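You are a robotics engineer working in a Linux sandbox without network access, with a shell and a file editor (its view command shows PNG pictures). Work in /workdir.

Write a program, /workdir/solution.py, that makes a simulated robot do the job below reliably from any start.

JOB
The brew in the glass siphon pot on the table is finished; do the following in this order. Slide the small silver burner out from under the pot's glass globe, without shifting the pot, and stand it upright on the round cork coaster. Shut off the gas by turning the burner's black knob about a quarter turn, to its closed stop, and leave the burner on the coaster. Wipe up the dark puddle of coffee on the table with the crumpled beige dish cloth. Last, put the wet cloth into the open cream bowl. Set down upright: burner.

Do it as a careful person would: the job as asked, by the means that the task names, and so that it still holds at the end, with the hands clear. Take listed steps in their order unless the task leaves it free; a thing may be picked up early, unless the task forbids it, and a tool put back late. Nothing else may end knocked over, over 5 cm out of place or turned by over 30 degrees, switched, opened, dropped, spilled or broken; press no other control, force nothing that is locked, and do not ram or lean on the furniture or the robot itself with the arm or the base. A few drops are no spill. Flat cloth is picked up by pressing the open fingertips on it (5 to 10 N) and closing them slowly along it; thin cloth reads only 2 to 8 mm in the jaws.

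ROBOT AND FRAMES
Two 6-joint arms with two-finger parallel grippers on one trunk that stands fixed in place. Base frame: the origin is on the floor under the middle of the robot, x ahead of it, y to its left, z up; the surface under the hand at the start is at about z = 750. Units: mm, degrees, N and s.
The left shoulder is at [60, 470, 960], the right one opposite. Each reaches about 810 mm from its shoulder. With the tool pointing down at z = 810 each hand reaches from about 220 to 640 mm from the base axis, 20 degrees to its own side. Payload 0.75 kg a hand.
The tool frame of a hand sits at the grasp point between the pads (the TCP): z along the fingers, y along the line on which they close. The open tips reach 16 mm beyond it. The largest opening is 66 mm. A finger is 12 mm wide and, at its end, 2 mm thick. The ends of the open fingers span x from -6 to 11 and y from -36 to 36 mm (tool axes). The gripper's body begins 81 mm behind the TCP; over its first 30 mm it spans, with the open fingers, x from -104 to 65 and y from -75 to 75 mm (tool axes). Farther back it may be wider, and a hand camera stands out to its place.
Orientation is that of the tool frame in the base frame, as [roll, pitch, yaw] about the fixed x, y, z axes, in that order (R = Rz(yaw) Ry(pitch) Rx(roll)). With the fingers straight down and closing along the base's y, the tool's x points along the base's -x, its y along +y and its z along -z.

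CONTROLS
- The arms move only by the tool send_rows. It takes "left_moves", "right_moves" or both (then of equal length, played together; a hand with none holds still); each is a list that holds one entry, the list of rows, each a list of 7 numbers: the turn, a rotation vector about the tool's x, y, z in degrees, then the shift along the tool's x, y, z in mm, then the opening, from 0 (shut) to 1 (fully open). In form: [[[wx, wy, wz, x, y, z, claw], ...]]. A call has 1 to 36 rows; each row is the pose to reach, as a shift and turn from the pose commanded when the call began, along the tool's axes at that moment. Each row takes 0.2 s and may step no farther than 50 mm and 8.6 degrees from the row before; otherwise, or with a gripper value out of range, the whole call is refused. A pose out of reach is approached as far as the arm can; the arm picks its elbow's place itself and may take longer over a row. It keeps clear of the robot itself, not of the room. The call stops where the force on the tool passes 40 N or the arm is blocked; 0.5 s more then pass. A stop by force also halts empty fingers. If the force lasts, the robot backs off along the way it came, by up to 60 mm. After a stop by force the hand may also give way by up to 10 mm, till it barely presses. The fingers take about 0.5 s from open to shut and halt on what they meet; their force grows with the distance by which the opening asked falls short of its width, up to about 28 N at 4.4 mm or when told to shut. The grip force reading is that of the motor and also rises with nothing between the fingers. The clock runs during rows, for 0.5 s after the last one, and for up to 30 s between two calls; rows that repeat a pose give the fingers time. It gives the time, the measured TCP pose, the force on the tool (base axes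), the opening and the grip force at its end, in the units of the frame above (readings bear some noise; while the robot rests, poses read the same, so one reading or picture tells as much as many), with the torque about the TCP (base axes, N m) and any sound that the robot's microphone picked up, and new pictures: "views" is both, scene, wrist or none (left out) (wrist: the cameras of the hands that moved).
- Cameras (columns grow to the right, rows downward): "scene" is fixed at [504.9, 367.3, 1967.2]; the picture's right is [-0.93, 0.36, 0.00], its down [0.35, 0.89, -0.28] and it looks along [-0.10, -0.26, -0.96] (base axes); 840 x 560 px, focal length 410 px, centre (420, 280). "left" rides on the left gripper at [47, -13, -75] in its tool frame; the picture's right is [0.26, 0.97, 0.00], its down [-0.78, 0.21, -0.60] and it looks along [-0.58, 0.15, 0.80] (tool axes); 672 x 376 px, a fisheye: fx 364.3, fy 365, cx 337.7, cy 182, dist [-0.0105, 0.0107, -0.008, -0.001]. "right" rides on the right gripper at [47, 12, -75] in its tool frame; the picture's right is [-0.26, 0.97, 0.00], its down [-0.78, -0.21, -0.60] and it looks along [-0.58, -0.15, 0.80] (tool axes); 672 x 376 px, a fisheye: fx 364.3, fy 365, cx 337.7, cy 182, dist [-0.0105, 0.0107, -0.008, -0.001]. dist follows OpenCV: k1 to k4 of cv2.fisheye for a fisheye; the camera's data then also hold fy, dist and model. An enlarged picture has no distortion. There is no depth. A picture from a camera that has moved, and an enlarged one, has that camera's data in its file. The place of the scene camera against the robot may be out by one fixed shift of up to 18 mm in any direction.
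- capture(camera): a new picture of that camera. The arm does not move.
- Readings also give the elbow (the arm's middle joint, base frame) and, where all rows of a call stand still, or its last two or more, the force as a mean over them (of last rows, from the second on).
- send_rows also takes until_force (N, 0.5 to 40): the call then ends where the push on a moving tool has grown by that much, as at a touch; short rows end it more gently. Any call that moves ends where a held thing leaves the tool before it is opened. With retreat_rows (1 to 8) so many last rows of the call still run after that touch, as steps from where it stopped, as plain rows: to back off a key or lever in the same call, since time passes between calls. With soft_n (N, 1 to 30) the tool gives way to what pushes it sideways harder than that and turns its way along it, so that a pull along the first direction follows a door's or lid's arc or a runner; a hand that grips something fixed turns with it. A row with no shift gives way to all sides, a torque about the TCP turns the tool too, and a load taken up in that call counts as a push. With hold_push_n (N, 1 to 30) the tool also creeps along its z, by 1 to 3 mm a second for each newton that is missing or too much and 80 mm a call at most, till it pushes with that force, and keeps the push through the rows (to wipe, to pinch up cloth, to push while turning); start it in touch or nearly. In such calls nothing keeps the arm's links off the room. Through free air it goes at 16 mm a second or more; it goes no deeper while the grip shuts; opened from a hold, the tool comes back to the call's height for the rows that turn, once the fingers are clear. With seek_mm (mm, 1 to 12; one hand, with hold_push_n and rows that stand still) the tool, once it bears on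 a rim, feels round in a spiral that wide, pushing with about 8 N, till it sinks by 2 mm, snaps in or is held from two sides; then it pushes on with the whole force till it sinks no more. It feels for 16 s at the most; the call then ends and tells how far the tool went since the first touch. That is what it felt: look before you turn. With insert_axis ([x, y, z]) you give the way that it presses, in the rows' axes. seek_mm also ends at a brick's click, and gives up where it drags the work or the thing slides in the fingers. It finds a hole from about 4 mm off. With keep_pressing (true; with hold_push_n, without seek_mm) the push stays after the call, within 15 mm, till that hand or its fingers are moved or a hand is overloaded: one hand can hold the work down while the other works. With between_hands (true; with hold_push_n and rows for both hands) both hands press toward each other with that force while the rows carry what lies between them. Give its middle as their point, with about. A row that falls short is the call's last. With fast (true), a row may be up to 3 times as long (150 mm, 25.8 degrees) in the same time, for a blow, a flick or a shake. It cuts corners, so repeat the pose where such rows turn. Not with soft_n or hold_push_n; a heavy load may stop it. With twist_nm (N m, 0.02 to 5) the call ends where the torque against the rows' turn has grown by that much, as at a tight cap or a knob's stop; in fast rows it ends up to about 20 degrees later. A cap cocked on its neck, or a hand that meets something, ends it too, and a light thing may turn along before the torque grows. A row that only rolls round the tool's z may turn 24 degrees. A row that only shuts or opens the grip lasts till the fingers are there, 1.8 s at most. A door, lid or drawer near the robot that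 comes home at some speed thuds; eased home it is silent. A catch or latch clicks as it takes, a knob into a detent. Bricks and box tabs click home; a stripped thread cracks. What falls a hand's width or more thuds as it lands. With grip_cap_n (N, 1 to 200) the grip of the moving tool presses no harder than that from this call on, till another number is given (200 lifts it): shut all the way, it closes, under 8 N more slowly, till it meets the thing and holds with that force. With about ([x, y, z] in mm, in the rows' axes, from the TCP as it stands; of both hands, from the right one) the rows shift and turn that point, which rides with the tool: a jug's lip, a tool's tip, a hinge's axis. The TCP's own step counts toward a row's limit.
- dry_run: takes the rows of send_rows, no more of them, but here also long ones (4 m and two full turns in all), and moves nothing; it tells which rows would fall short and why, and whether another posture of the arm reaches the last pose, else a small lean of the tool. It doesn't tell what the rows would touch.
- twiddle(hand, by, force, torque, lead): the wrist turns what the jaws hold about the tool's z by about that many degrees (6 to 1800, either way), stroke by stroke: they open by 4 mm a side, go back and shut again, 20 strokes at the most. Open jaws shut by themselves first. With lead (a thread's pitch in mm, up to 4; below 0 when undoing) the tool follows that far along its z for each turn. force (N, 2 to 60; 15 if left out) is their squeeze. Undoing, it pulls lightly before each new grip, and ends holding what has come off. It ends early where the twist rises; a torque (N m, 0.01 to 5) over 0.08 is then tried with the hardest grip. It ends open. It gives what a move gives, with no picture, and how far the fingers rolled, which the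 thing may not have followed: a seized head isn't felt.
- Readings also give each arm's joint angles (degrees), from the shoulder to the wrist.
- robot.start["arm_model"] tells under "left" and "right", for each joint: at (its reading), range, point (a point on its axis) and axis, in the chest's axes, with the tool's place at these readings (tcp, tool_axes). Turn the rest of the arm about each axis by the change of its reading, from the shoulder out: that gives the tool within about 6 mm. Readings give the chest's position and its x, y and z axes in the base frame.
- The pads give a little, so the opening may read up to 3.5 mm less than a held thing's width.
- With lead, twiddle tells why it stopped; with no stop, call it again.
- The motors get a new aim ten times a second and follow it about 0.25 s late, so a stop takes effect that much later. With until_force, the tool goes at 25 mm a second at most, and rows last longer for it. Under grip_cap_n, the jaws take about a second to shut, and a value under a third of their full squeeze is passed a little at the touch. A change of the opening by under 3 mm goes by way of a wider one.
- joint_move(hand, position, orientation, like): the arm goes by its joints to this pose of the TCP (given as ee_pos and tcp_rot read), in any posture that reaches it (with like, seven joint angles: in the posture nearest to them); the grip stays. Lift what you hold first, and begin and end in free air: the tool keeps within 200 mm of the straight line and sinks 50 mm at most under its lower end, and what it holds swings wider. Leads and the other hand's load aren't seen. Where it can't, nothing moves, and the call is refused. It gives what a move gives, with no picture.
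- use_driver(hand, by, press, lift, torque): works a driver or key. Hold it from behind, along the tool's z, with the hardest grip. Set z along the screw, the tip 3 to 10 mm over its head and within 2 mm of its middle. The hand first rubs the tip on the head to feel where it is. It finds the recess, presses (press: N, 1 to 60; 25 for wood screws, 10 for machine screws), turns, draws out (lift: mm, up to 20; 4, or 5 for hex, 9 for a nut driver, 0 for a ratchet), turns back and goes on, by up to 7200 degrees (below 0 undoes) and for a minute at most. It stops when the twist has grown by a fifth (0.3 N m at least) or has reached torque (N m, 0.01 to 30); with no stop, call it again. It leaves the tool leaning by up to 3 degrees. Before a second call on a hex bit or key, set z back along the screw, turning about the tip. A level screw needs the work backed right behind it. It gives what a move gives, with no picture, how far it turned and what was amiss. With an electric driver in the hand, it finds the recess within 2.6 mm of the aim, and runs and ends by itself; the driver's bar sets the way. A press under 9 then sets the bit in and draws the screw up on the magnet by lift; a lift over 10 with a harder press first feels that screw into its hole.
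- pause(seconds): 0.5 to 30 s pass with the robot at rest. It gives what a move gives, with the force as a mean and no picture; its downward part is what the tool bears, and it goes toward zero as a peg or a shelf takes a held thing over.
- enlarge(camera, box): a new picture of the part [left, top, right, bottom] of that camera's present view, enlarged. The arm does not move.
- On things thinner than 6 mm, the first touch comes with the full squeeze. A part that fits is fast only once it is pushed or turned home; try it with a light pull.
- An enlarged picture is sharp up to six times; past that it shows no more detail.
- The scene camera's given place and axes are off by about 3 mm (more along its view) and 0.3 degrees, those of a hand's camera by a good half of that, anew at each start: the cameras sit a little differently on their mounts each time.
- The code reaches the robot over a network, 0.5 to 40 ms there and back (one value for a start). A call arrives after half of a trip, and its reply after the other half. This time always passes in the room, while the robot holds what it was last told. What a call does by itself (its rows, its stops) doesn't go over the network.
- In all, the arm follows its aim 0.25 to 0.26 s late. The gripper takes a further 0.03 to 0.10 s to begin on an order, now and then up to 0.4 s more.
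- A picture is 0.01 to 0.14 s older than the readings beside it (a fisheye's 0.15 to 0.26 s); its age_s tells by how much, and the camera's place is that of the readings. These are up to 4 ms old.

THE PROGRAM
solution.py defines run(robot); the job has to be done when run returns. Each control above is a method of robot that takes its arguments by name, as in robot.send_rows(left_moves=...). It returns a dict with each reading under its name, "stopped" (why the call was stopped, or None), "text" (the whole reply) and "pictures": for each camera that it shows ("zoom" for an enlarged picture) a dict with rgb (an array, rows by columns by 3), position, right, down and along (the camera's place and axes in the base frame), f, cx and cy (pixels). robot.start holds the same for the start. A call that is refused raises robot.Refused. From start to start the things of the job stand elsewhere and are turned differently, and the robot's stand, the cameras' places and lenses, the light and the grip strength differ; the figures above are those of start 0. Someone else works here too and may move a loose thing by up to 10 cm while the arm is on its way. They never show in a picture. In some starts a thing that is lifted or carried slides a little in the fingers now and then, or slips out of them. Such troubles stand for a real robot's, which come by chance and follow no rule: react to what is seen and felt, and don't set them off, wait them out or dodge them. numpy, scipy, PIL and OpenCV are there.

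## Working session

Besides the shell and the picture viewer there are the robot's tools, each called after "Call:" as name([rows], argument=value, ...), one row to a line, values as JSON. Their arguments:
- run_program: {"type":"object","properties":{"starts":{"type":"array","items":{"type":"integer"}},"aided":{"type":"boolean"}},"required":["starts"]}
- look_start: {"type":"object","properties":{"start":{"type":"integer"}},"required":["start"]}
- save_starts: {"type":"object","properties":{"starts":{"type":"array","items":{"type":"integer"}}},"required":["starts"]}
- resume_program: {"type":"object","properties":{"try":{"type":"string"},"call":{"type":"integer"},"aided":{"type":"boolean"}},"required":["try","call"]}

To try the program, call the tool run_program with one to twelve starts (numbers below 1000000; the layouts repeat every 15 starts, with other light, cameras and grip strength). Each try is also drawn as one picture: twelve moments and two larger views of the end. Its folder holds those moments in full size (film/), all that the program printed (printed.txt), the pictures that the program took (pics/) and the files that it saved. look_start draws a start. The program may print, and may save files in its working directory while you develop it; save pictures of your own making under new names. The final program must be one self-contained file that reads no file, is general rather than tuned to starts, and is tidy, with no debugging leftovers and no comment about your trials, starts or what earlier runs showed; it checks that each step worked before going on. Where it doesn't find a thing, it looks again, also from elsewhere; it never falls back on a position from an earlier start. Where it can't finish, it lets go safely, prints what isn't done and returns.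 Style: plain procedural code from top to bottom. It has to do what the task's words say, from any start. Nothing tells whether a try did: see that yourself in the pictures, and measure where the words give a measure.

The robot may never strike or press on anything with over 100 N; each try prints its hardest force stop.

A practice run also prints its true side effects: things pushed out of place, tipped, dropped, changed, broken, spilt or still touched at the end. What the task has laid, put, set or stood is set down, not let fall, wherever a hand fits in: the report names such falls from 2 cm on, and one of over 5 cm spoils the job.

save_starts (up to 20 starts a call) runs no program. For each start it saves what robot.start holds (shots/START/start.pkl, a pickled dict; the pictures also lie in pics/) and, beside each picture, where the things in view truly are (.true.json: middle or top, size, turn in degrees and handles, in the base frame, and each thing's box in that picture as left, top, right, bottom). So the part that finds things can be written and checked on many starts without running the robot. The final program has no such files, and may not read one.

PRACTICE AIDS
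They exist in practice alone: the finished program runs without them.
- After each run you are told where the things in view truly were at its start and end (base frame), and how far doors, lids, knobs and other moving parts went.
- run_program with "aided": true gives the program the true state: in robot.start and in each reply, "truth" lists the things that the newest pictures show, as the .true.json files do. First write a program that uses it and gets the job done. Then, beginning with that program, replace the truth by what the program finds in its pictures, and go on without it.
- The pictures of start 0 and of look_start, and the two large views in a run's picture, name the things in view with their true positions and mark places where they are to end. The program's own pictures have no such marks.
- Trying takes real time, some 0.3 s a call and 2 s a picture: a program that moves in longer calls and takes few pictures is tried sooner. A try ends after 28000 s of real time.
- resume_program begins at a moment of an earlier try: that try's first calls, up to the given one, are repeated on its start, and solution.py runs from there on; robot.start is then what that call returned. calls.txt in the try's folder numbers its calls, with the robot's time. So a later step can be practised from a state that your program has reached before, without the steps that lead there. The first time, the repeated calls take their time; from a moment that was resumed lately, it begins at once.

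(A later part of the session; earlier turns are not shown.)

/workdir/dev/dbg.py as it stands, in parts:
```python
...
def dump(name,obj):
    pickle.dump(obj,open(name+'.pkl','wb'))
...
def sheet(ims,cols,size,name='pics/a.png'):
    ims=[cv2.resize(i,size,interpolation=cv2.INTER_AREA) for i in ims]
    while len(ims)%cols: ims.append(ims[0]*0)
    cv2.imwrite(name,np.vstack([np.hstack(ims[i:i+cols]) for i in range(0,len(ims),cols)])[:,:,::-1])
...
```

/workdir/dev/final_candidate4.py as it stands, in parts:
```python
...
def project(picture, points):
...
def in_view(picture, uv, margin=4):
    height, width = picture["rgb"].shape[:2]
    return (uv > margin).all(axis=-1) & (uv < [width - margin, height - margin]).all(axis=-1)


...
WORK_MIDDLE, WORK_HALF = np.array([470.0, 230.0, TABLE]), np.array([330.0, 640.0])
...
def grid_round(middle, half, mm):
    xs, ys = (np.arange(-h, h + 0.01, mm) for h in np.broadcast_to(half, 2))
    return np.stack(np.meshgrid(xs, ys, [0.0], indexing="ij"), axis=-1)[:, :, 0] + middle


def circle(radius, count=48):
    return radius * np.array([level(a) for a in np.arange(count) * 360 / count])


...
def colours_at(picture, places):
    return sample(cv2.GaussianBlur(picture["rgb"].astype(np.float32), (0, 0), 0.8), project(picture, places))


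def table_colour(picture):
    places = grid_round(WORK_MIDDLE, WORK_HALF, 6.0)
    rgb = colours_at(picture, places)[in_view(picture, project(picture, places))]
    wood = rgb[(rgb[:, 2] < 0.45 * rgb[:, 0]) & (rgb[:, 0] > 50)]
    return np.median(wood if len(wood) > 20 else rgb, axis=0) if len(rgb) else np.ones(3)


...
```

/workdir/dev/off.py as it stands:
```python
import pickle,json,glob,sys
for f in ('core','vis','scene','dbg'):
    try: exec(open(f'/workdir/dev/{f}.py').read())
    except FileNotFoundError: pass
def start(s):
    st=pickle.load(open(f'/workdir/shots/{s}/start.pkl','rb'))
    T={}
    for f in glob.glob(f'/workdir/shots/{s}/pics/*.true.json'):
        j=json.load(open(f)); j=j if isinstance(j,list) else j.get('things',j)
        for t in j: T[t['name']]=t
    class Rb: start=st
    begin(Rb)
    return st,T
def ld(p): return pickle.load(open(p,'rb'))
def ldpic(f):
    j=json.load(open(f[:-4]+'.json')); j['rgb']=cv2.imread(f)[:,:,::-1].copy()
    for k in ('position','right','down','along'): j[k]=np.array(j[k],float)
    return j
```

```bash
cd /workdir; cat dev/scene.py
```

```text
# ---------------------------------------------------------------- the table from above

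WORK_MIDDLE, WORK_HALF = np.array([470.0, 230.0, TABLE]), np.array([330.0, 640.0])
COASTER_RADIUS, COASTER_TOP = 50.0, TABLE + 6
BOWL_RADIUS, BOWL_RIM = 75.0, TABLE + 68
CHAMBER_RADIUS, CHAMBER_RIM = 44.0, TABLE + 355
BOWL_SHAPE = [(68, 79), (43, 69), (15, 51)]
POT_SHAPE = [(10, 85)] + [(height, 62) for height in range(40, 370, 30)]
COASTER_SHAPE = [(10, 58), (50, 45), (85, 25)]


def grid_round(middle, half, mm):
    xs, ys = (np.arange(-h, h + 0.01, mm) for h in np.broadcast_to(half, 2))
    return np.stack(np.meshgrid(xs, ys, [0.0], indexing="ij"), axis=-1)[:, :, 0] + middle


def circle(radius, count=48):
    return radius * np.array([level(a) for a in np.arange(count) * 360 / count])


def disc(pixels):
    return cv2.getStructuringElement(cv2.MORPH_ELLIPSE, (int(pixels) | 1,) * 2)


def colours_at(picture, places):
    return sample(cv2.GaussianBlur(picture["rgb"].astype(np.float32), (0, 0), 0.8), project(picture, places))


def table_colour(picture):
    places = grid_round(WORK_MIDDLE, WORK_HALF, 6.0)
    rgb = colours_at(picture, places)[in_view(picture, project(picture, places))]
    wood = rgb[(rgb[:, 2] < 0.45 * rgb[:, 0]) & (rgb[:, 0] > 50)]
    return np.median(wood if len(wood) > 20 else rgb, axis=0) if len(rgb) else np.ones(3)


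def capture(camera):
    picture = call("capture", camera=camera)["pictures"][camera]
    picture["table"] = state["table", camera] = table_colour(picture)
    return picture


def scene_zoom(middle, radius):
    return dict(close_up("scene", ball(middle, radius)), table=state["table", "scene"])


def tints(picture, places):
    """Brightness and paleness (both 1 for the bare table) and blueness (1 for grey) at these places."""
    table = picture["table"]
    r, g, b = np.moveaxis(np.maximum(colours_at(picture, places), 1), -1, 0)
    return r / table[0], g / r * table[0] / table[1], b / g


def edges_of(picture, place, mm):
    """The picture's edge maps, blurred by about mm at that place."""
    if ("edges", mm) not in picture:
        picture["edges", mm] = edge_maps(picture, max(0.8, mm * picture["f"] / np.linalg.norm(place - picture["position"])))
    return picture["edges", mm]


def curve_scores(picture, points, tangents, places, mm):
    """How well a curve in space lies on edges, when it is put at each of the places."""
    middle = places.reshape(-1, 3).mean(axis=0)
    along = project(picture, middle + points + tangents) - project(picture, middle + points)
    return edge_score(edges_of(picture, middle, mm), project(picture, places[..., None, :] + points), along[:, ::-1] * [1, -1])


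def ring_scores(picture, radius, places, mm):
    return curve_scores(picture, circle(radius), np.cross(UP, circle(1.0)), places, mm)


def best_of(places, scores):
    return places.reshape(-1, 3)[scores.argmax()], float(scores.max())


def share_within(mask, mm, inner, outer):
    """The share of a mask in the ring round each of its cells."""
    distance = np.linalg.norm(grid_round(np.zeros(3), outer // mm * mm, mm), axis=-1)
    ring = ((distance >= inner) & (distance <= outer)).astype(np.float32)
    return cv2.filter2D(mask.astype(np.float32), -1, ring / ring.sum(), borderType=cv2.BORDER_REPLICATE)


def coaster_in(picture, middle, half, mm, inner=0.0):
    """The coaster's middle and a score; with `inner`, only the cork outside of that radius has to show."""
    places = grid_round(at_height(middle, COASTER_TOP), np.add(half, 50), mm)
    bright, pale, blue = tints(picture, places)
    cork = (bright > 0.45) & (bright < 1.3) & (pale > 1.07) & (pale < 1.3) & (blue > 0.5) & (blue < 0.78)
    colour = share_within(cork, mm, inner, COASTER_RADIUS - 1) - share_within(cork, mm, COASTER_RADIUS + 4, COASTER_RADIUS + 14)
    likely = colour > 0.6 * colour.max()
    if not likely.any():
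        return middle, 0.0
    return best_of(places[likely], colour[likely] * ring_scores(picture, COASTER_RADIUS, places[likely], 0.5 * mm + 0.5))


def bowl_in(picture, middle, half, mm):
    places = grid_round(at_height(middle, BOWL_RIM), np.add(half, 80), mm)
    bright, pale, blue = tints(picture, places)
    cream = (bright > 0.8) & (pale > 1.38) & (blue > 0.7) & (blue < 0.9)
    colour = share_within(cream, mm, BOWL_RADIUS - 7, BOWL_RADIUS) - share_within(cream, mm, BOWL_RADIUS + 3, BOWL_RADIUS + 12)
    likely = colour > 0.5 * colour.max()
    if not likely.any():
        return middle, 0.0
    return best_of(places[likely], np.sqrt(colour[likely]) * ring_scores(picture, BOWL_RADIUS, places[likely], 0.5 * mm + 0.5))


def chamber_in(picture):
    """The pot's axis, from the rim of its glass chamber with the dark grounds under it."""
    places = grid_round(WORK_MIDDLE, WORK_HALF, 3.0)
    grounds = share_within(tints(picture, places + 235 * UP)[0] < 0.55, 3.0, 0, 24) > 0.6
    blue = tints(picture, places + (CHAMBER_RIM - TABLE) * UP)[2].clip(0, 1)
    rim = (share_within(blue, 3.0, CHAMBER_RADIUS - 2.5, CHAMBER_RADIUS + 0.5)
           - share_within(blue, 3.0, CHAMBER_RADIUS + 5, CHAMBER_RADIUS + 9))
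    likely = grounds & (rim > 0.03)
    if not likely.any():
        return WORK_MIDDLE, 0.0
    scores = ring_scores(picture, CHAMBER_RADIUS + 1, places[likely] + (CHAMBER_RIM - TABLE) * UP, 1.5)
    return best_of(places[likely], scores * np.sqrt(rim[likely]))


def blobs(mask):
    count, labels = cv2.connectedComponents(mask.astype(np.uint8))
    return sorted((labels == k for k in range(1, count)), key=lambda blob: -blob.sum())


def filled(mask):
    contours = cv2.findContours(mask.astype(np.uint8), cv2.RETR_EXTERNAL, cv2.CHAIN_APPROX_SIMPLE)[0]
    return cv2.drawContours(np.zeros(mask.shape, np.uint8), contours, -1, 1, -1) > 0


def opened(mask, pixels):
    return cv2.morphologyEx(mask.astype(np.uint8), cv2.MORPH_OPEN, disc(pixels)) > 0


def grown(mask, pixels):
    return cv2.dilate(mask.astype(np.uint8), disc(pixels)) > 0


def beige(picture, places):
    bright, pale, blue = tints(picture, places)
    return (bright > 0.3) & (pale > 1.24 + 0.5 * np.maximum(bright - 1.05, 0)) & (pale < 1.43) & (blue > 0.6) & (blue < 0.86)


def round_cover(picture, places, axis, shape):
    """Which of the places a round thing hides from the camera; its shape is a list of (height, radius)."""
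    covered = np.zeros(places.shape[:-1], bool)
    sight = picture["position"] - places
    for height, radius in shape:
        covered |= apart(places + sight * (TABLE + height - places[..., 2:]) / sight[..., 2:], axis) < radius
    return covered


def arm_cover(picture, places):
    """Which of the places the arms may hide from the scene camera."""
    mask = np.zeros(picture["rgb"].shape[:2], np.uint8)
    for hand in SHOULDER:
        p, R, points, _ = forward(hand, reading(hand, "joint angles"))
        body = p - 105 * R[:, 2]
        for a, b, radius in ((points[1] - 130 * UP, points[1], 75), (points[1], points[2], 70), (points[2], points[4], 42),
                             (points[4], body, 45), (body, p, 45), (body - 55 * R[:, 1], body + 55 * R[:, 1], 32),
                             (body - 80 * R[:, 0], body + 40 * R[:, 0], 35)):
            for point in np.linspace(a, b, 12):
                pixels = radius * picture["f"] / ((point - picture["position"]) @ camera_axes(picture)[2])
                cv2.circle(mask, [int(v) for v in project(picture, point)], int(pixels), 1, -1)
    uv = project(picture, places)
    return sample(mask, uv.reshape(len(uv), -1, 2)).reshape(uv.shape[:-1]) > 0


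def cloth_in(picture, things):
    """Places on a 3 mm grid that the cloth covers beside the round things [(axis, shape), ...], or None."""
    places = grid_round(WORK_MIDDLE + 10 * UP, WORK_HALF, 3.0)
    free = in_view(picture, project(picture, places)) & ~arm_cover(picture, places)
    for axis, shape in things:
        free &= ~round_cover(picture, places, axis, shape)
    mask = cv2.morphologyEx(opened(beige(picture, places) & free, 3).astype(np.uint8), cv2.MORPH_CLOSE, disc(5))
    pale = tints(picture, places)[1]
    for blob in blobs(opened(filled(mask), 7)):
        inside, outside = blob & ~grown(~blob, 5), grown(blob, 7) & ~grown(blob, 3) & free
        if blob.sum() * 9 > 2500 and apart(places[blob].mean(axis=0), SHOULDER["left"]) < 680 and outside.any():
            # The lamp's glare has the cloth's colour too, but no clear edge.
            if np.median(pale[blob & ~inside]) - np.percentile(pale[outside], 35) > 0.14:
                return places[blob]
    return None


def wood_shown(picture, places):
    """How much of the table's own colour shows: 1 on the bare table, also under the lamp's glare."""
    rgb, table = colours_at(picture, places) ** 2.2, picture["table"] ** 2.2
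    return (rgb[..., 0] - rgb[..., 2]) / (table[0] - table[2])


def dark(picture, places):
    return (tints(picture, places)[0] < 0.55) | (wood_shown(picture, places) < 0.25)


def puddle_in(picture, others):
    """Places on a 3 mm grid that the puddle covers. Unlike a shadow, it blots the wood out right up to a sharp edge."""
    places = grid_round(WORK_MIDDLE, WORK_HALF, 3.0)
    (bright, _, blue), wood = tints(picture, places), wood_shown(picture, places)
    seen = in_view(picture, project(picture, places)) & ~arm_cover(picture, places)
    coffee = seen & (wood < 0.18) & (bright < 0.62) & (blue > 1.1 * picture["table"][2] / picture["table"][1]) & (blue < 0.95)
    found = []
    for blob in blobs(opened(dark(picture, places), 3)):
        blob = opened(filled(blob), 5)
        if 1500 < blob.sum() * 9 < 15000:
            middle, rim = places[blob].mean(axis=0), grown(blob, 11) & ~grown(blob, 5)
            if apart(others, middle).min() > 110 and apart(middle, SHOULDER["left"]) < 650:
                found.append((np.mean(wood[rim] > 0.55) * np.mean(coffee[blob]), places[blob]))
    score, patch = max(found, key=lambda f: f[0], default=(0, None))
    return patch if score > 0.4 else None


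def stains_in(picture, puddle):
    """Places on a 1 mm grid round the puddle's site: those with standing coffee, and all that are stained."""
    middle = puddle.mean(axis=0)
    places = grid_round(middle, apart(puddle, middle).max() + 70, 1.0)
    green = np.clip(colours_at(picture, places)[..., 1] * 120 / picture["table"][1], 0, 255).astype(np.uint8)
    green = cv2.morphologyEx(cv2.medianBlur(green, 3), cv2.MORPH_CLOSE, disc(5))
    share = cv2.GaussianBlur(green.astype(np.float32), (0, 0), 1.0) / cv2.morphologyEx(green, cv2.MORPH_CLOSE, disc(45)).clip(1)
    near = (apart(places, middle) < apart(puddle, middle).max() + 35) & ~arm_cover(picture, places)
    wet = opened(((share < 0.8) | (green < 55)) & near, 3)
    return places[wet], places[opened((share < 0.95) & near, 3) | wet]


def burner_marks(picture, places, R):
    """How well the red igniter and the black knob on the bright body show, for a burner at each of the places."""
    marks = np.r_[circle(2.5, 4) + [0, -33.3, 50], circle(4, 4) + [0, 36, 43],
                  [(x, y, 28) for x in (-14, 14) for y in (33, 37)]]
    bright, pale, _ = tints(picture, places[..., None, :] + marks @ R.T)
    red = np.clip((0.85 - pale) / 0.25, 0, 1) * (bright > 0.3)
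    black = np.clip((0.7 - bright) / 0.3, 0, 1)
    return 0.15 * red[..., :4].mean(axis=-1) + 0.15 * (black[..., 4:8].mean(axis=-1) - black[..., 8:].mean(axis=-1))


def burner_in(picture, place, yaw, half, swing=30):
    """The upright burner within half mm of that place and swing degrees of that yaw: its foot, its yaw and a score."""
    for half, mm, blur, swing, step in ((half, 1.5 + half // 60, 1.3, swing, 6.0 + swing // 45), (3.0, 0.5, 0.7, 7.5, 1.5)):
        places, found = grid_round(place, half, mm), []
        for yaw in yaw + np.arange(-swing, swing + 0.1, step):
            R = turn(UP * yaw)
            edge = outline(picture, [(BURNER, place, R)], 2.5 * line_of_sight(picture, [(BURNER, place, R)])[1])
            if edge is None:
                return place, yaw, 0.0
            uv = project(picture, places[..., None, :] + edge[0] @ R.T)
            scores = edge_score(edges_of(picture, place, blur), uv, edge[2]) + burner_marks(picture, places, R)
            found.append((*best_of(places, scores), yaw))
        place, score, yaw = max(found, key=lambda f: f[1])
    return place, wrap(yaw), score


def foot_line(picture, axis, yaw):
    """What shows of the pot's U-shaped foot, from the axis, and its normals; at yaw 0 the foot opens along -x."""
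    bend = [50 * level(a) + [25.5, 0, 0] for a in np.arange(-90, 91, 3)]
    points = [(x, -50, 0) for x in np.arange(-36, 24, 2.5)] + bend + [(x, 50, 0) for x in np.arange(21.5, -37, -2.5)]
    points = (np.array(points) + 4.2 * UP) @ turn(UP * yaw).T
    normals = np.cross(np.gradient(points, axis=0), UP) / 2.55
    sight = picture["position"] - axis - points
    seen = np.ones(len(points), bool)
    for z, radius in ((35, 36), (120, 46), (140, 49), (160, 44), (240, 44), (275, 44), (310, 44), (345, 44)):
        seen &= np.linalg.norm((points + sight * z / sight[:, 2:])[:, :2], axis=1) > radius + 4
    return points[seen], normals[seen]


def foot_in(picture, axis):
    """The pot's axis at the table, its yaw and a score, from the grey sheen along its chrome foot."""
    yaws = np.arange(-180, 180, 4.0)
    for half, mm, blur in ((9, 1.5, 1.8), (3, 0.3, 1.0)):
        field = grid_round(axis + 4.2 * UP, 100, 0.5)
        grey = cv2.GaussianBlur(np.clip(tints(picture, field)[2], 0.5, 0.9).astype(np.float32), (0, 0), 2 * blur)
        places, found = grid_round(axis, half, mm).reshape(-1, 3), []
        for yaw in yaws:
            points, normals = foot_line(picture, axis, yaw)
            on, left, right = (sample(grey, (places[:, None] + points + k * normals - field[0, 0])[..., 1::-1] * 2 + 0.5)
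                               for k in (0, -5, 5))
            found.append((*best_of(places, (on - (left + right) / 2 - 0.04).sum(axis=1) / np.sqrt(len(points) + 1)), yaw))
        axis, score, yaw = max(found, key=lambda f: f[1])
        yaws = yaw + np.arange(-6, 6.1, 0.5)
    return axis, yaw, score


def patch_shift(hand, patch, shows, reach):
    """How far the hand's camera sees a patch (on a 3 mm grid) from where it is given, and how well it fits there."""
    picture = capture(hand)
    middle = patch.mean(axis=0)
    places = grid_round(middle, 300, 3.0)
    uv = project(picture, places)
    seen = in_view(picture, uv) & (sample(finger_mask(picture, hand), uv) == 0)
    votes = np.where(seen, np.where(shows(picture, places), 1, -1), 0)
    cells = np.round((patch - places[0, 0])[::2, :2] / 3).astype(int)
    shifts = grid_round(np.zeros(3), reach, 3.0).reshape(-1, 3)
    at = (cells + np.round(shifts[:, None, :2] / 3).astype(int)).clip(0, len(places) - 1)
    scores = votes[at[..., 0], at[..., 1]].sum(axis=1)
    cells_seen = np.abs(votes[tuple(at[scores.argmax()].T)]).sum()
    return shifts[scores >= scores.max() - 2].mean(axis=0), scores.max() / max(cells_seen, 50)


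def knob_angle(picture, burner):
    """The knob's turn from its closed stop, where the blade on its face stands upright, and a score."""
    _, p, R = burner
    places = p + (grid_round(np.zeros(3), 1.5, 0.25)[..., [0, 2, 1]] + [0, 47.5, 39]) @ R.T
    angles, scores = np.arange(-30, 150, 1.5), []
    for angle in angles:
        Q = R @ turn([0, angle, 0])
        points = np.array([(x, 0, z) for x in (-1.0, 0.0, 1.0) for z in np.linspace(-6.5, 6.5, 20)]) @ Q.T
        scores.append(curve_scores(picture, points, Q[:, 2], places, 0.25).max())
    return angles[np.argmax(scores)], max(scores)
```

```bash
cd /workdir; cat > dev/c0.py <<'EOF'
exec(open('/workdir/dev/off.py').read())
rows=[]
for d in sorted(glob.glob('runs/04[0-3]_*'))+sorted(glob.glob('shots/5*')):
    try: ps={c:ldpic(glob.glob(f'{d}/pics/*_{c}.png') and sorted(glob.glob(f'{d}/pics/*_{c}.png'))[0]) for c in('scene','left','right')}
    except Exception as e: print(d,e); continue
    out=[]
    for c,p in ps.items():
        if c=='scene': t=table_colour(p)
        else:
            rgb=p['rgb'].reshape(-1,3).astype(float); w=rgb[(rgb[:,2]<0.5*rgb[:,0])&(rgb[:,0]>50)]; t=np.median(w,axis=0)
        out+= [t[0],t[1]/t[0],t[2]/t[0]]
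    rows.append((d,out))
np.set_printoptions(precision=3,suppress=True)
A=np.array([r[1] for r in rows]); print(len(A))
for q in (0,2,10,50,90,98,100): print(q,np.percentile(A,q,axis=0))
for i in np.argsort(-A[:,7])[:8]: print(rows[i][0],A[i])
print()
for i in np.argsort(A[:,7])[:5]: print(rows[i][0],A[i])
print()
for i in np.argsort(-A[:,4])[:6]: print(rows[i][0],A[i])
print()
for i in np.argsort(-A[:,1])[:6]: print(rows[i][0],A[i])
print(np.corrcoef(A[:,[1,4,7]].T))
EOF
python3 dev/c0.py
```

```text
runs/040_start20109 can only concatenate list (not "str") to list
runs/041_start45035 can only concatenate list (not "str") to list
85
0 [153.111   0.595   0.233 145.      0.6     0.241 105.      0.533   0.223]
2 [158.302   0.61    0.239 151.      0.613   0.251 148.64    0.601   0.238]
10 [163.694   0.618   0.251 167.      0.627   0.264 164.      0.613   0.244]
50 [177.536   0.635   0.266 191.      0.648   0.282 186.      0.634   0.258]
90 [192.951   0.66    0.286 215.8     0.674   0.301 206.      0.654   0.274]
98 [205.132   0.675   0.294 228.32    0.695   0.319 212.6     0.667   0.285]
100 [206.339   0.683   0.301 247.      0.703   0.323 218.      0.835   0.406]
runs/043_start604134 [174.722   0.616   0.242 179.      0.62    0.257 133.      0.835   0.406]
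shots/535 [166.996   0.662   0.298 181.      0.652   0.287 169.      0.669   0.284]
shots/520 [169.634   0.641   0.275 247.      0.656   0.291 192.      0.667   0.286]
shots/517 [166.133   0.66    0.275 202.      0.663   0.292 207.      0.667   0.28 ]
shots/531 [187.63    0.632   0.258 205.      0.683   0.307 193.      0.663   0.28 ]
shots/548 [182.933   0.621   0.271 212.      0.632   0.283 168.      0.661   0.28 ]
shots/515 [189.605   0.641   0.273 212.      0.651   0.278 188.      0.66    0.271]
runs/043_start271131 [160.351   0.641   0.274 152.      0.684   0.303 187.      0.658   0.278]

shots/516 [173.505   0.637   0.265 194.      0.68    0.314 105.      0.533   0.267]
runs/042_start50065 [179.943   0.622   0.259 175.      0.634   0.274 187.      0.599   0.241]
shots/521 [183.861   0.64    0.269 217.      0.631   0.272 211.      0.602   0.223]
runs/043_start481141 [186.447   0.655   0.291 199.      0.678   0.302 167.      0.605   0.246]
shots/523 [177.357   0.634   0.27  165.      0.673   0.297 191.      0.607   0.246]

shots/550 [177.108   0.632   0.261 192.      0.703   0.323 189.      0.63    0.254]
shots/540 [188.747   0.655   0.29  187.      0.701   0.321 216.      0.648   0.269]
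shots/524 [179.472   0.644   0.284 182.      0.692   0.319 161.      0.621   0.248]
runs/043_start271131 [160.351   0.641   0.274 152.      0.684   0.303 187.      0.658   0.278]
shots/531 [187.63    0.632   0.258 205.      0.683   0.307 193.      0.663   0.28 ]
shots/516 [173.505   0.637   0.265 194.      0.68    0.314 105.      0.533   0.267]

shots/508 [163.699   0.683   0.301 192.      0.661   0.292 196.      0.648   0.276]
shots/502 [173.676   0.676   0.284 182.      0.648   0.286 190.      0.616   0.242]
shots/507 [159.546   0.674   0.286 145.      0.6     0.241 189.      0.624   0.249]
shots/557 [166.816   0.673   0.29  191.      0.649   0.283 167.      0.635   0.257]
shots/506 [179.651   0.667   0.293 196.      0.638   0.265 178.      0.629   0.253]
shots/512 [157.095   0.667   0.278 186.      0.651   0.285 157.      0.637   0.255]
[[ 1.     0.158 -0.053]
 [ 0.158  1.    -0.165]
 [-0.053 -0.165  1.   ]]
```

```bash
cd /workdir; cat > dev/c1.py <<'EOF'
exec(open('/workdir/dev/off.py').read())
np.set_printoptions(precision=3,suppress=True)
for f in sorted(glob.glob('runs/043_start604134/pics/*.png'))[:40]:
    p=ldpic(f); rgb=p['rgb'].reshape(-1,3).astype(float); w=rgb[(rgb[:,2]<0.6*rgb[:,0])&(rgb[:,0]>50)]
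    if len(w)>100:
        t=np.median(w,axis=0); print(f[-13:],p['position'].round(),len(w),t,t[1:]/t[0],'mean',rgb.mean(0).round())
print(open('runs/043_start604134/pics/000_right.json').read())
ims=[ldpic(f)['rgb'] for f in ['runs/043_start604134/pics/000_right.png','runs/043_start604134/pics/000_left.png',glob.glob('shots/516/pics/*right.png')[0],glob.glob('shots/509/pics/*right.png')[0],glob.glob('shots/524/pics/*right.png')[0],glob.glob('shots/554/pics/*right.png')[0]]]
sheet(ims,3,(448,250))
EOF
python3 dev/c1.py
```

```text
/000_left.png [ 232.  205. 1210.] 127730 [179. 112.  47.] [0.626 0.263] mean [132.  94.  58.]
000_right.png [ 295.  -74. 1078.] 131215 [134. 112.  54.] [0.836 0.403] mean [97. 89. 61.]
000_scene.png [ 683.  221. 2006.] 343473 [145.  88.  37.] [0.607 0.255] mean [118.  79.  44.]
/001_zoom.png [ 232.  205. 1210.] 272327 [172. 106.  45.] [0.616 0.262] mean [139.  95.  55.]
/002_zoom.png [ 295.  -74. 1078.] 273885 [126. 103.  48.] [0.817 0.381] mean [109. 100.  66.]
006_scene.png [ 683.  221. 2006.] 327866 [147.  90.  37.] [0.612 0.252] mean [116.  78.  44.]
/007_zoom.png [ 683.  221. 2006.] 398731 [172. 105.  41.] [0.61  0.238] mean [155. 100.  48.]
008_scene.png [ 683.  221. 2006.] 328078 [147.  90.  37.] [0.612 0.252] mean [116.  78.  44.]
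/009_zoom.png [ 683.  221. 2006.] 392114 [161.  97.  36.] [0.602 0.224] mean [152.  99.  48.]
/012_zoom.png [362. -88. 828.] 68246 [123. 102.  59.] [0.829 0.48 ] mean [86. 96. 91.]
/015_zoom.png [ 367. -132.  832.] 61125 [125.  91.  53.] [0.728 0.424] mean [101. 114. 112.]
/019_zoom.png [ 433. -120.  825.] 52854 [105.  71.  39.] [0.676 0.371] mean [ 97. 117. 121.]
/024_zoom.png [ 683.  221. 2006.] 399136 [173. 106.  41.] [0.613 0.237] mean [155. 100.  48.]
/027_zoom.png [ 683.  221. 2006.] 425456 [174. 107.  41.] [0.615 0.236] mean [169. 108.  50.]
028_scene.png [ 683.  221. 2006.] 327948 [147.  90.  37.] [0.612 0.252] mean [116.  78.  44.]
/029_zoom.png [ 683.  221. 2006.] 398900 [172. 105.  41.] [0.61  0.238] mean [155. 100.  48.]
/032_zoom.png [362. -88. 830.] 66184 [136. 114.  66.] [0.838 0.485] mean [ 96. 106. 100.]
/035_zoom.png [ 368. -132.  836.] 55115 [112.  81.  48.] [0.723 0.429] mean [ 89. 102. 101.]
/039_zoom.png [ 432. -121.  831.] 59752 [112.  76.  42.] [0.679 0.375] mean [105. 124. 126.]
/044_zoom.png [ 683.  221. 2006.] 399260 [173. 106.  41.] [0.613 0.237] mean [155. 100.  48.]
/047_zoom.png [ 683.  221. 2006.] 425454 [174. 107.  41.] [0.615 0.236] mean [169. 108.  50.]
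048_scene.png [ 683.  221. 2006.] 327872 [147.  90.  37.] [0.612 0.252] mean [116.  78.  44.]
/049_zoom.png [ 683.  221. 2006.] 399024 [172. 105.  41.] [0.61  0.238] mean [155. 100.  48.]
/052_zoom.png [358. -89. 828.] 68401 [125. 103.  60.] [0.824 0.48 ] mean [89. 99. 93.]
/055_zoom.png [ 367. -133.  838.] 55483 [117.  85.  51.] [0.726 0.436] mean [ 93. 106. 105.]
/058_zoom.png [334. -62. 842.] 67648 [121.  96.  56.] [0.793 0.463] mean [87. 95. 88.]
/059_zoom.png [ 683.  221. 2006.] 399374 [173. 106.  41.] [0.613 0.237] mean [155. 100.  48.]
/062_zoom.png [ 683.  221. 2006.] 425591 [174. 107.  41.] [0.615 0.236] mean [169. 108.  50.]
063_scene.png [ 683.  221. 2006.] 327834 [147.  90.  37.] [0.612 0.252] mean [116.  78.  44.]
/064_zoom.png [ 683.  221. 2006.] 399150 [172. 105.  41.] [0.61  0.238] mean [155. 100.  48.]
/067_zoom.png [362. -89. 828.] 66917 [123. 103.  59.] [0.837 0.48 ] mean [87. 97. 92.]
/070_zoom.png [ 368. -131.  836.] 56131 [124.  90.  53.] [0.726 0.427] mean [ 99. 112. 110.]
/073_zoom.png [336. -62. 846.] 68405 [127. 104.  59.] [0.819 0.465] mean [91. 99. 92.]
/074_zoom.png [ 683.  221. 2006.] 399559 [173. 106.  41.] [0.613 0.237] mean [155. 100.  48.]
/077_zoom.png [ 683.  221. 2006.] 425569 [174. 107.  41.] [0.615 0.236] mean [169. 108.  50.]
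078_scene.png [ 683.  221. 2006.] 327898 [147.  90.  37.] [0.612 0.252] mean [116.  78.  44.]
/079_zoom.png [ 683.  221. 2006.] 399204 [172. 105.  41.] [0.61  0.238] mean [155. 100.  48.]
/082_zoom.png [361. -88. 827.] 68546 [135. 107.  64.] [0.793 0.474] mean [ 96. 106. 100.]
/085_zoom.png [ 368. -131.  838.] 55773 [115.  83.  50.] [0.722 0.435] mean [ 90. 103. 102.]
/088_zoom.png [337. -62. 845.] 68504 [124. 101.  58.] [0.815 0.468] mean [88. 96. 90.]
{"position": [295.1, -74.0, 1078.2], "right": [0.2539, 0.9672, -0.0123], "down": [0.782, -0.1978, 0.591], "along": [0.5692, -0.1597, -0.8066], "f": 364.3, "cx": 337.7, "cy": 182.0, "fy": 365.0, "dist": [-0.0105, 0.0107, -0.008, -0.001], "model": "fisheye", "age_s": 0.182}
```

View /workdir/pics/a.png

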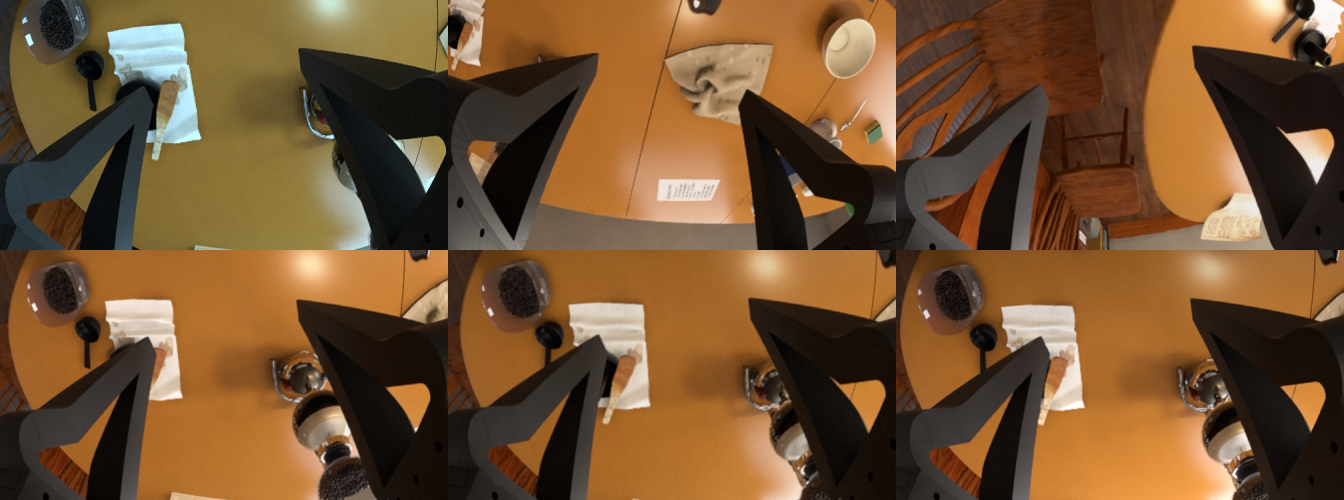

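```bash
cd /workdir; sed -n 140,260p dev/core.py; cat dev/p4.py; cat dev/p0.py; ls runs | wc -l; ls runs/*/see*.pkl | wc -l; nproc
```

```text
        swing_to(hand, *pose(hand), reading(hand, "joint angles"))
    except state["robot"].Refused:
        state["aim"][hand] = pose(hand)


def set_grip(hand, grip, rows, **options):
    return send(hand, [state["aim"][hand]] * rows, grip, **options)


def line(start, end, mm=40.0, degrees=8.0):
    (p0, R0), (p1, R1) = start, end
    w = turn_vector(R1 @ R0.T)
    n = int(max(1, np.ceil(np.linalg.norm(p1 - p0) / mm), np.ceil(np.linalg.norm(w) / degrees)))
    return [(p0 + (p1 - p0) * i / n, turn(w * i / n) @ R0) for i in range(1, n + 1)]


def friction_leads(hand, q):
    """How far (degrees) each joint's aim has to lead before it turns backward (row 0) or forward (row 1)."""
    points = forward(hand, q)[2]
    lever = np.linalg.norm((points[4] - points[1])[:2]) / 1000
    leads = np.array([[-0.2, -5.0 * lever, -0.8, -0.3, -0.3, -0.3], [0.2, -0.6 * lever, 0.15, 0.3, 0.35, 0.3]])
    return leads + state["loaded"][hand] * np.array([[0, -0.9, -0.2, 0, 0, 0], [0, -0.2, -0.1, 0, 0, 0]])


def joints(hand):
    return inverse(hand, *pose(hand), reading(hand, "joint angles"))[0]


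def glide(hand, poses, grip=None, rest=1, free=True):
    """Take the tool through these poses, with each joint's aim leading by what its friction swallows.

    Moves in free air refine those leads. False if the move was stopped."""
    q = joints(hand)
    lead = (inverse(hand, *state["aim"][hand], q)[0] - q)[JOINTS]
    settled, way, aims = q[JOINTS], np.zeros(6, int), [state["aim"][hand]]
    for k, (p, R) in enumerate(poses):
        before, (q, miss) = q, inverse(hand, p, R, q)
        if miss > 3:
            raise GiveUp("the %s arm cannot reach %s" % (hand, np.round(p)))
        moving = np.abs(q[JOINTS] - settled) > [0.05, 0.05, 0.08, 0.2, 0.12, 0.3]
        way = np.where(moving, np.sign(q[JOINTS] - settled), way)
        settled = np.where(moving, q[JOINTS], settled)
        leads = friction_leads(hand, q) + state["learnt"][hand]
        lead = np.where(way > 0, leads[1], np.where(way < 0, leads[0], lead))
        for angles in [before, q] if k == 0 else [q]:
            led = angles.copy()
            led[JOINTS] += lead
            aims += line(aims[-1], forward(hand, led)[:2], 48.0, 8.4)
    moved = send(hand, aims[1:] + aims[-1:] * rest, grip)
    if free and moved:
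        short = np.clip((q - joints(hand))[JOINTS], -0.6, 0.6) * [0.7, 0.9, 0.8, 0.5, 0.6, 0.5]
        learnt = state["learnt"][hand] + np.array([way < 0, way > 0]) * short
        state["learnt"][hand] = np.clip(learnt, -1, 1)
    return moved


def steer(hand, p, R, grip=None, mm=30.0, degrees=6.0, within=None, **options):
    """A straight move of the tool itself; with `within`, it is repeated until the tool is that near."""
    p = np.array(p, float)
    for _ in range(6):
        if not glide(hand, line(pose(hand), (p, R), mm, degrees), grip, **options):
            return False
        if within is None or np.linalg.norm(pose(hand)[0] - p) < within:
            break
    return True


def touch_down(hand, p, R, lowest, step, lag):
    """Lower the tool from p in steps until it stays `lag` farther behind than in free air or is pushed up. Gives its z."""
    behind, push = [], []
    for z in np.arange(p[2], lowest, -step):
        moved = steer(hand, at_height(p, z), R, mm=step, free=False)
        behind.append(pose(hand)[0][2] - z)
        push.append(reading(hand, "wrist_force")[2])
        if not moved or behind[-1] > np.clip(np.median(behind[:-1] or behind), 0, 7) + lag or push[-1] > np.median(push) + 11:
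            break
    return pose(hand)[0][2]


def usual_posture(hand, p, R):
    """Joint angles for a tool pose with the elbow up, and by how much (mm) they miss it."""
    waist = heading_of(p - SHOULDER[hand]) * state["model"][hand]["axis"][0][2]
    return inverse(hand, p, R, [waist, 10, 0, 110, 0, 80 if R[2, 2] < -0.8 else -40, 0])


def swing_to(hand, p, R, seed=None):
    """Go by the joints, which can also change between fingers down and fingers level."""
    q, _ = usual_posture(hand, p, R) if seed is None else inverse(hand, p, R, seed)
    call("joint_move", hand=hand, position=[float(v) for v in p], like=[float(v) for v in q],
         orientation=[float(v) for v in Rotation.from_matrix(R).as_euler("xyz", degrees=True)])
    state["aim"][hand] = (np.array(p, float), R)


def begin(robot):
    state.update(robot=robot, reading=robot.start, model=robot.start["arm_model"],
                 chest=np.array(robot.start["chest position"], float), grip={"left": 1.0, "right": 1.0},
                 lens=dict(robot.start["pictures"]), mount={"left": np.zeros(3), "right": np.zeros(3)})
    state["aim"] = {hand: pose(hand) for hand in ("left", "right")}
    state["first pose"] = dict(state["aim"])
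    state["loaded"] = {"left": False, "right": False}
    state["learnt"] = {hand: np.zeros((2, 6)) for hand in ("left", "right")}
exec(open('/workdir/dev/p0.py').read())
from multiprocessing import Pool
def one(s):
    st,T=start(s); p=dict(st['pictures']['scene']); p['table']=table_colour(p)
    _,T0=start(s%15); T={**start(s%15+15)[1],**T0,**T}; start(s)
    g=lambda n:np.array(T[n]['centre'],float)
    pot,co,bo,cl=g('glass brewing chamber'),g('coaster'),g('cream waste bowl'),g('beige dish cloth'); site=site_of(T)
    cov=lambda c,r:arm_cover(p,grid_round(c,r,8.0)).mean()
    out=[]
    a,sc=chamber_in(p); out.append(('pot',apart(a,pot),sc,sc>0.2,cov(at_height(pot,1105),45)))
    a,sc=coaster_in(p,WORK_MIDDLE,WORK_HALF,3.0); out.append(('coaster',apart(a,co),sc,sc>0.1,cov(co,45)))
    a,sc=bowl_in(p,WORK_MIDDLE,WORK_HALF,3.0); out.append(('bowl',apart(a,bo),sc,sc>0.25,cov(at_height(bo,818),70)))
    q=puddle_in(p,[pot,co]); out.append(('puddle',apart(q.mean(0),site) if q is not None else 999,len(q)*9 if q is not None else 0,q is not None,cov(site,55)))
    r=find_cloth(p,{'pot':at_height(pot,750),'coaster':co}); 
    out.append(('cloth',(apart(r[1].mean(0),cl) if r[1] is not None else 888) if r else 999,len(r[1])*9 if r and r[1] is not None else 0,r is not None,max(cov(cl,130),cov(at_height(bo,818),45))))
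    return s,out,p['table']
S=[int(a) for a in sys.argv[1:]]; S=range(*S)
with Pool(4) as P: R=P.map(one,S)
for k in range(5):
    print('==',R[0][1][k][0]); good=[]
    for s,o,tb in R:
        n,d,sc,acc,cv=o[k]
        if acc and d<(45 if n=='cloth' else 28): good.append((d,sc))
        elif acc: print('  FALSE',s,'d %.0f sc %.2f cover %.2f'%(d,sc,cv))
        elif cv<0.03: print('  miss',s,'d %.0f sc %.2f cover %.2f'%(d,sc,cv),tb.round())
    print('  good',len(good),np.percentile(good,[0,10,50,100],axis=0).round(2).T.tolist())
print(np.percentile([r[2] for r in R],[0,50,100],axis=0).round())
exec(open('/workdir/dev/off.py').read()); exec(open('/workdir/dev/job.py').read())
import os
def set_pose(hand,p,R):
    q,_=usual_posture(hand,p,R)
    r=dict(state['reading']); r[hand+'_joint angles']=list(q); state['reading']=r
def parked(h):
    p = SHOULDER["left"] + 320 * level(h) + 100 * UP; set_pose('left',p,over(p))
    set_pose('right',SHOULDER["right"] + 400 * level(10) + 60 * UP, tool_axes(10, 10))
def cases(first=16):
    for d in sorted(glob.glob('/workdir/shots/*'),key=lambda d:int(d.split('/')[-1])):
        s=int(d.split('/')[-1]); st,T=start(s); p=dict(st['pictures']['scene']); p['table']=table_colour(p)
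        yield f'shot{s}',p,T
    for run in sorted(glob.glob('/workdir/runs/*')):
        name=run.split('/')[-1]
        try: n=int(name[:3]); s=int(name.split('start')[1])
        except: continue
        if n<first: continue
        fs=sorted(glob.glob(run+'/pics/*.png'),key=lambda f:int(f.split('/')[-1].split('_')[0]))
        sc=[f for f in fs if f.endswith('_scene.png') and not f.split('/')[-1].startswith('000')]
        if not sc: continue
        st,T=start(s%15)
        num=lambda f:int(f.split('/')[-1].split('_')[0])
        if num(sc[0])<8:
            parked(20); p=ldpic(sc[0]); p['table']=table_colour(p); yield name+'/20',p,T
        lf=[f for f in fs if f.endswith('_left.png') and num(f)>20]
        if lf:
            before=[f for f in sc if num(f)<num(lf[0])]
            z=max([num(f) for f in fs if f.endswith('_zoom.png') and num(f)<num(lf[0])] or [0])
            pair=[f for f in before if num(f)>max(z,60)][:1]
            if pair:
                parked(-80); p=ldpic(pair[-1]); p['table']=table_colour(p); yield name+'/-80',p,T
def site_of(T):
    return at_height(T['glass brewing chamber']['centre'],750)+[-226,268,0]
141
787
2
```

```bash
cd /workdir; cat > dev/c2.py <<'EOF'
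exec(open('/workdir/dev/off.py').read())
import re
def tc(p,lim):
    places=grid_round(WORK_MIDDLE,WORK_HALF,6.0)
    rgb=colours_at(p,places)[in_view(p,project(p,places))]
    w=rgb[(rgb[:,2]<lim*rgb[:,0])&(rgb[:,0]>50)]
    return (np.median(w,axis=0) if len(w)>20 else np.ones(3)),len(w)
rows={}
for d in sorted(glob.glob('runs/*_start*'))+sorted(glob.glob('shots/*')):
    s=int(re.findall(r'\d+',d)[-1])
    if s in rows: continue
    try: ps={c:ldpic(sorted(glob.glob(f'{d}/pics/000_{c}.png') or glob.glob(f'{d}/pics/*{c}.png'))[0]) for c in('scene','left','right')}
    except Exception as e: continue
    out=[]
    for c,p in ps.items():
        t,n=tc(p,0.62); out+=[t[1]/t[0],t[2]/t[0],n]
    rows[s]=out
np.set_printoptions(precision=3,suppress=True)
S=list(rows); A=np.array([rows[s] for s in S]); print(len(A))
for q in (0,1,5,25,50,75,95,99,100): print(q,np.percentile(A,q,axis=0))
for col in (0,1,3,4,6,7):
    o=np.argsort(A[:,col]); print(col,[(S[i],round(A[i,col],3),int(A[i,col//3*3+2])) for i in list(o[:3])+list(o[-3:])])
EOF
python3 dev/c2.py
```

```text
176
0 [    0.588     0.235 14527.        0.604     0.255  5312.        0.544     0.205   326.   ]
1 [    0.602     0.238 14975.5       0.617     0.258  5620.        0.595     0.22    437.5  ]
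5 [    0.615     0.246 15398.25      0.628     0.267  6240.        0.607     0.238  5203.75 ]
25 [    0.628     0.26  16295.75      0.638     0.279  7748.75      0.624     0.25   5800.75 ]
50 [    0.639     0.271 17058.        0.65      0.287  8783.5       0.637     0.258  6019.5  ]
75 [    0.65      0.282 17776.75      0.66      0.295  9567.75      0.647     0.267  7075.25 ]
95 [    0.671     0.295 18486.5       0.676     0.31  10214.25      0.668     0.281  7445.5  ]
99 [    0.683     0.307 19390.75      0.699     0.326 10633.5       0.705     0.379  7628.75 ]
100 [    0.695     0.312 19627.        0.706     0.33  10849.        0.837     0.411  7824.   ]
0 [(32185, np.float64(0.588), 19627), (528, np.float64(0.599), 18782), (28159, np.float64(0.603), 16795), (25, np.float64(0.682), 17171), (508, np.float64(0.684), 15080), (31178, np.float64(0.695), 14854)]
1 [(21116, np.float64(0.235), 16509), (32185, np.float64(0.237), 19627), (528, np.float64(0.238), 18782), (10059, np.float64(0.307), 16325), (508, np.float64(0.308), 15080), (31178, np.float64(0.312), 14854)]
3 [(28159, np.float64(0.604), 9510), (507, np.float64(0.613), 8937), (58, np.float64(0.618), 7558), (20109, np.float64(0.698), 8686), (540, np.float64(0.702), 8788), (550, np.float64(0.706), 8925)]
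4 [(507, np.float64(0.255), 8937), (60, np.float64(0.258), 5642), (28159, np.float64(0.258), 9510), (540, np.float64(0.325), 8788), (20109, np.float64(0.327), 8686), (550, np.float64(0.33), 8925)]
6 [(5029, np.float64(0.544), 6414), (3, np.float64(0.591), 6319), (34199, np.float64(0.597), 5793), (7041, np.float64(0.703), 468), (46, np.float64(0.71), 326), (604134, np.float64(0.837), 5340)]
7 [(5029, np.float64(0.205), 6414), (3, np.float64(0.214), 6319), (521, np.float64(0.222), 6536), (7041, np.float64(0.372), 468), (604134, np.float64(0.4), 5340), (46, np.float64(0.411), 326)]
```

```bash
cd /workdir; cat > dev/c3.py <<'EOF'
exec(open('/workdir/dev/off.py').read())
ims=[]
for s in (46,7041,5029,516,3,31178):
    f=(glob.glob(f'runs/*_start{s}/pics/000_right.png')+glob.glob(f'shots/{s}/pics/*right.png'))[0]
    p=ldpic(f); im=p['rgb'].copy()
    places=grid_round(WORK_MIDDLE,WORK_HALF,20.0); uv=project(p,places); 
    for u in uv[in_view(p,uv)]: cv2.circle(im,(int(u[0]),int(u[1])),1,(0,255,0),-1)
    ims.append(im); print(s,p['position'],p['along'])
sheet(ims,3,(448,250))
EOF
python3 dev/c3.py
```

```text
46 [ 286.6 -700.4 1139.7] [ 0.6 -0.1 -0.8]
7041 [ 291.4 -696.7 1136.5] [ 0.6 -0.1 -0.8]
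5029 [ 297.9  -61.7 1078.2] [ 0.6 -0.2 -0.8]
516 [ 290.6 -698.9 1144.1] [ 0.6 -0.1 -0.8]
3 [ 291.8  -85.5 1078.4] [ 0.6 -0.2 -0.8]
31178 [ 276.3 -131.8 1079.6] [ 0.6 -0.2 -0.8]
```

View /workdir/pics/a.png

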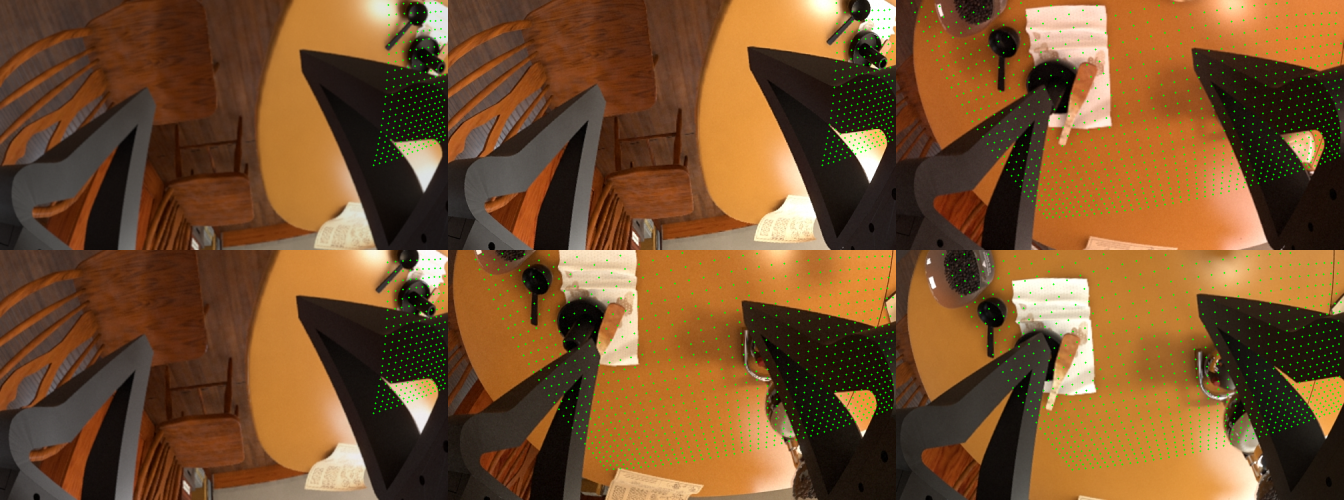

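```bash
cd /workdir; cat > dev/c4.py <<'EOF'
exec(open('/workdir/dev/off.py').read())
import re,os
def wood_of(p):
    rgb=cv2.blur(p['rgb'].astype(np.float32),(5,5))[::4,::4].reshape(-1,3)
    wood=rgb[(rgb[:,2]<0.55*rgb[:,0])&(rgb[:,0]>40)&(rgb[:,0]<250)]
    wood=wood[wood[:,0]>0.75*np.percentile(wood[:,0],90)]
    wood=wood[wood[:,2]/wood[:,0]<np.median(wood[:,2]/wood[:,0])]
    return np.median(wood/wood[:,:1],axis=0)
if __name__=='__main__':
  rows={}
  for d in sorted(glob.glob('runs/*_start*'))+sorted(glob.glob('shots/*')):
    s=int(re.findall(r'\d+',d)[-1])
    if s in rows: continue
    try: ps={c:ldpic(sorted(glob.glob(f'{d}/pics/000_{c}.png') or glob.glob(f'{d}/pics/*{c}.png'))[0]) for c in('scene','left','right')}
    except Exception as e: continue
    rows[s]=np.concatenate([wood_of(p)[1:] for p in ps.values()])
  pickle.dump(rows,open('dev/woods.pkl','wb'))
  np.set_printoptions(precision=3,suppress=True)
  S=np.array(list(rows)); A=np.array([rows[s] for s in S]); print(len(A))
  for q in (0,1,5,25,50,75,95,99,100): print(q,np.percentile(A,q,axis=0))
  for L in range(15): print('layout',L,(S%15==L).sum(),np.median(A[S%15==L],axis=0))
  for col in range(6):
    o=np.argsort(A[:,col]); print(col,[(int(S[i]),float(round(A[i,col],3))) for i in list(o[:3])+list(o[-3:])])
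EOF
python3 dev/c4.py
```

```text
176
0 [0.579 0.215 0.581 0.219 0.541 0.201]
1 [0.592 0.22  0.602 0.23  0.592 0.214]
5 [0.604 0.229 0.611 0.239 0.602 0.23 ]
25 [0.618 0.24  0.627 0.252 0.62  0.243]
50 [0.63  0.249 0.639 0.259 0.633 0.251]
75 [0.641 0.26  0.648 0.268 0.643 0.259]
95 [0.664 0.273 0.663 0.277 0.661 0.273]
99 [0.674 0.284 0.686 0.294 0.674 0.286]
100 [0.686 0.288 0.693 0.301 0.835 0.398]
layout 0 14 [0.624 0.247 0.641 0.264 0.625 0.245]
layout 1 13 [0.639 0.259 0.639 0.261 0.626 0.246]
layout 2 13 [0.639 0.258 0.64  0.261 0.631 0.248]
layout 3 12 [0.638 0.251 0.641 0.267 0.63  0.252]
layout 4 12 [0.626 0.247 0.643 0.265 0.633 0.253]
layout 5 12 [0.634 0.253 0.633 0.253 0.639 0.257]
layout 6 11 [0.626 0.247 0.635 0.265 0.649 0.262]
layout 7 12 [0.629 0.248 0.623 0.253 0.638 0.253]
layout 8 11 [0.626 0.25  0.643 0.259 0.638 0.251]
layout 9 10 [0.625 0.245 0.631 0.256 0.632 0.249]
layout 10 10 [0.63  0.25  0.644 0.268 0.642 0.257]
layout 11 12 [0.63  0.248 0.628 0.254 0.627 0.248]
layout 12 11 [0.633 0.255 0.634 0.255 0.626 0.244]
layout 13 12 [0.626 0.251 0.635 0.258 0.635 0.256]
layout 14 11 [0.615 0.24  0.638 0.256 0.626 0.248]
0 [(32185, 0.5789999961853027), (528, 0.5910000205039978), (28159, 0.5920000076293945), (10059, 0.6740000247955322), (508, 0.675000011920929), (31178, 0.6859999895095825)]
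1 [(32185, 0.2150000035762787), (21116, 0.21799999475479126), (528, 0.22100000083446503), (10059, 0.28299999237060547), (508, 0.28600001335144043), (31178, 0.2879999876022339)]
2 [(28159, 0.5809999704360962), (507, 0.5950000286102295), (34199, 0.6039999723434448), (20109, 0.6850000023841858), (540, 0.6890000104904175), (550, 0.6930000185966492)]
3 [(507, 0.21899999678134918), (28159, 0.22699999809265137), (500, 0.23100000619888306), (550, 0.2939999997615814), (540, 0.29499998688697815), (20109, 0.3009999990463257)]
4 [(5029, 0.5410000085830688), (3, 0.5860000252723694), (34199, 0.593999981880188), (8, 0.6710000038146973), (32185, 0.6800000071525574), (604134, 0.8349999785423279)]
5 [(5029, 0.20100000500679016), (3, 0.20499999821186066), (521, 0.21699999272823334), (56, 0.28200000524520874), (32185, 0.29600000381469727), (604134, 0.39800000190734863)]
```

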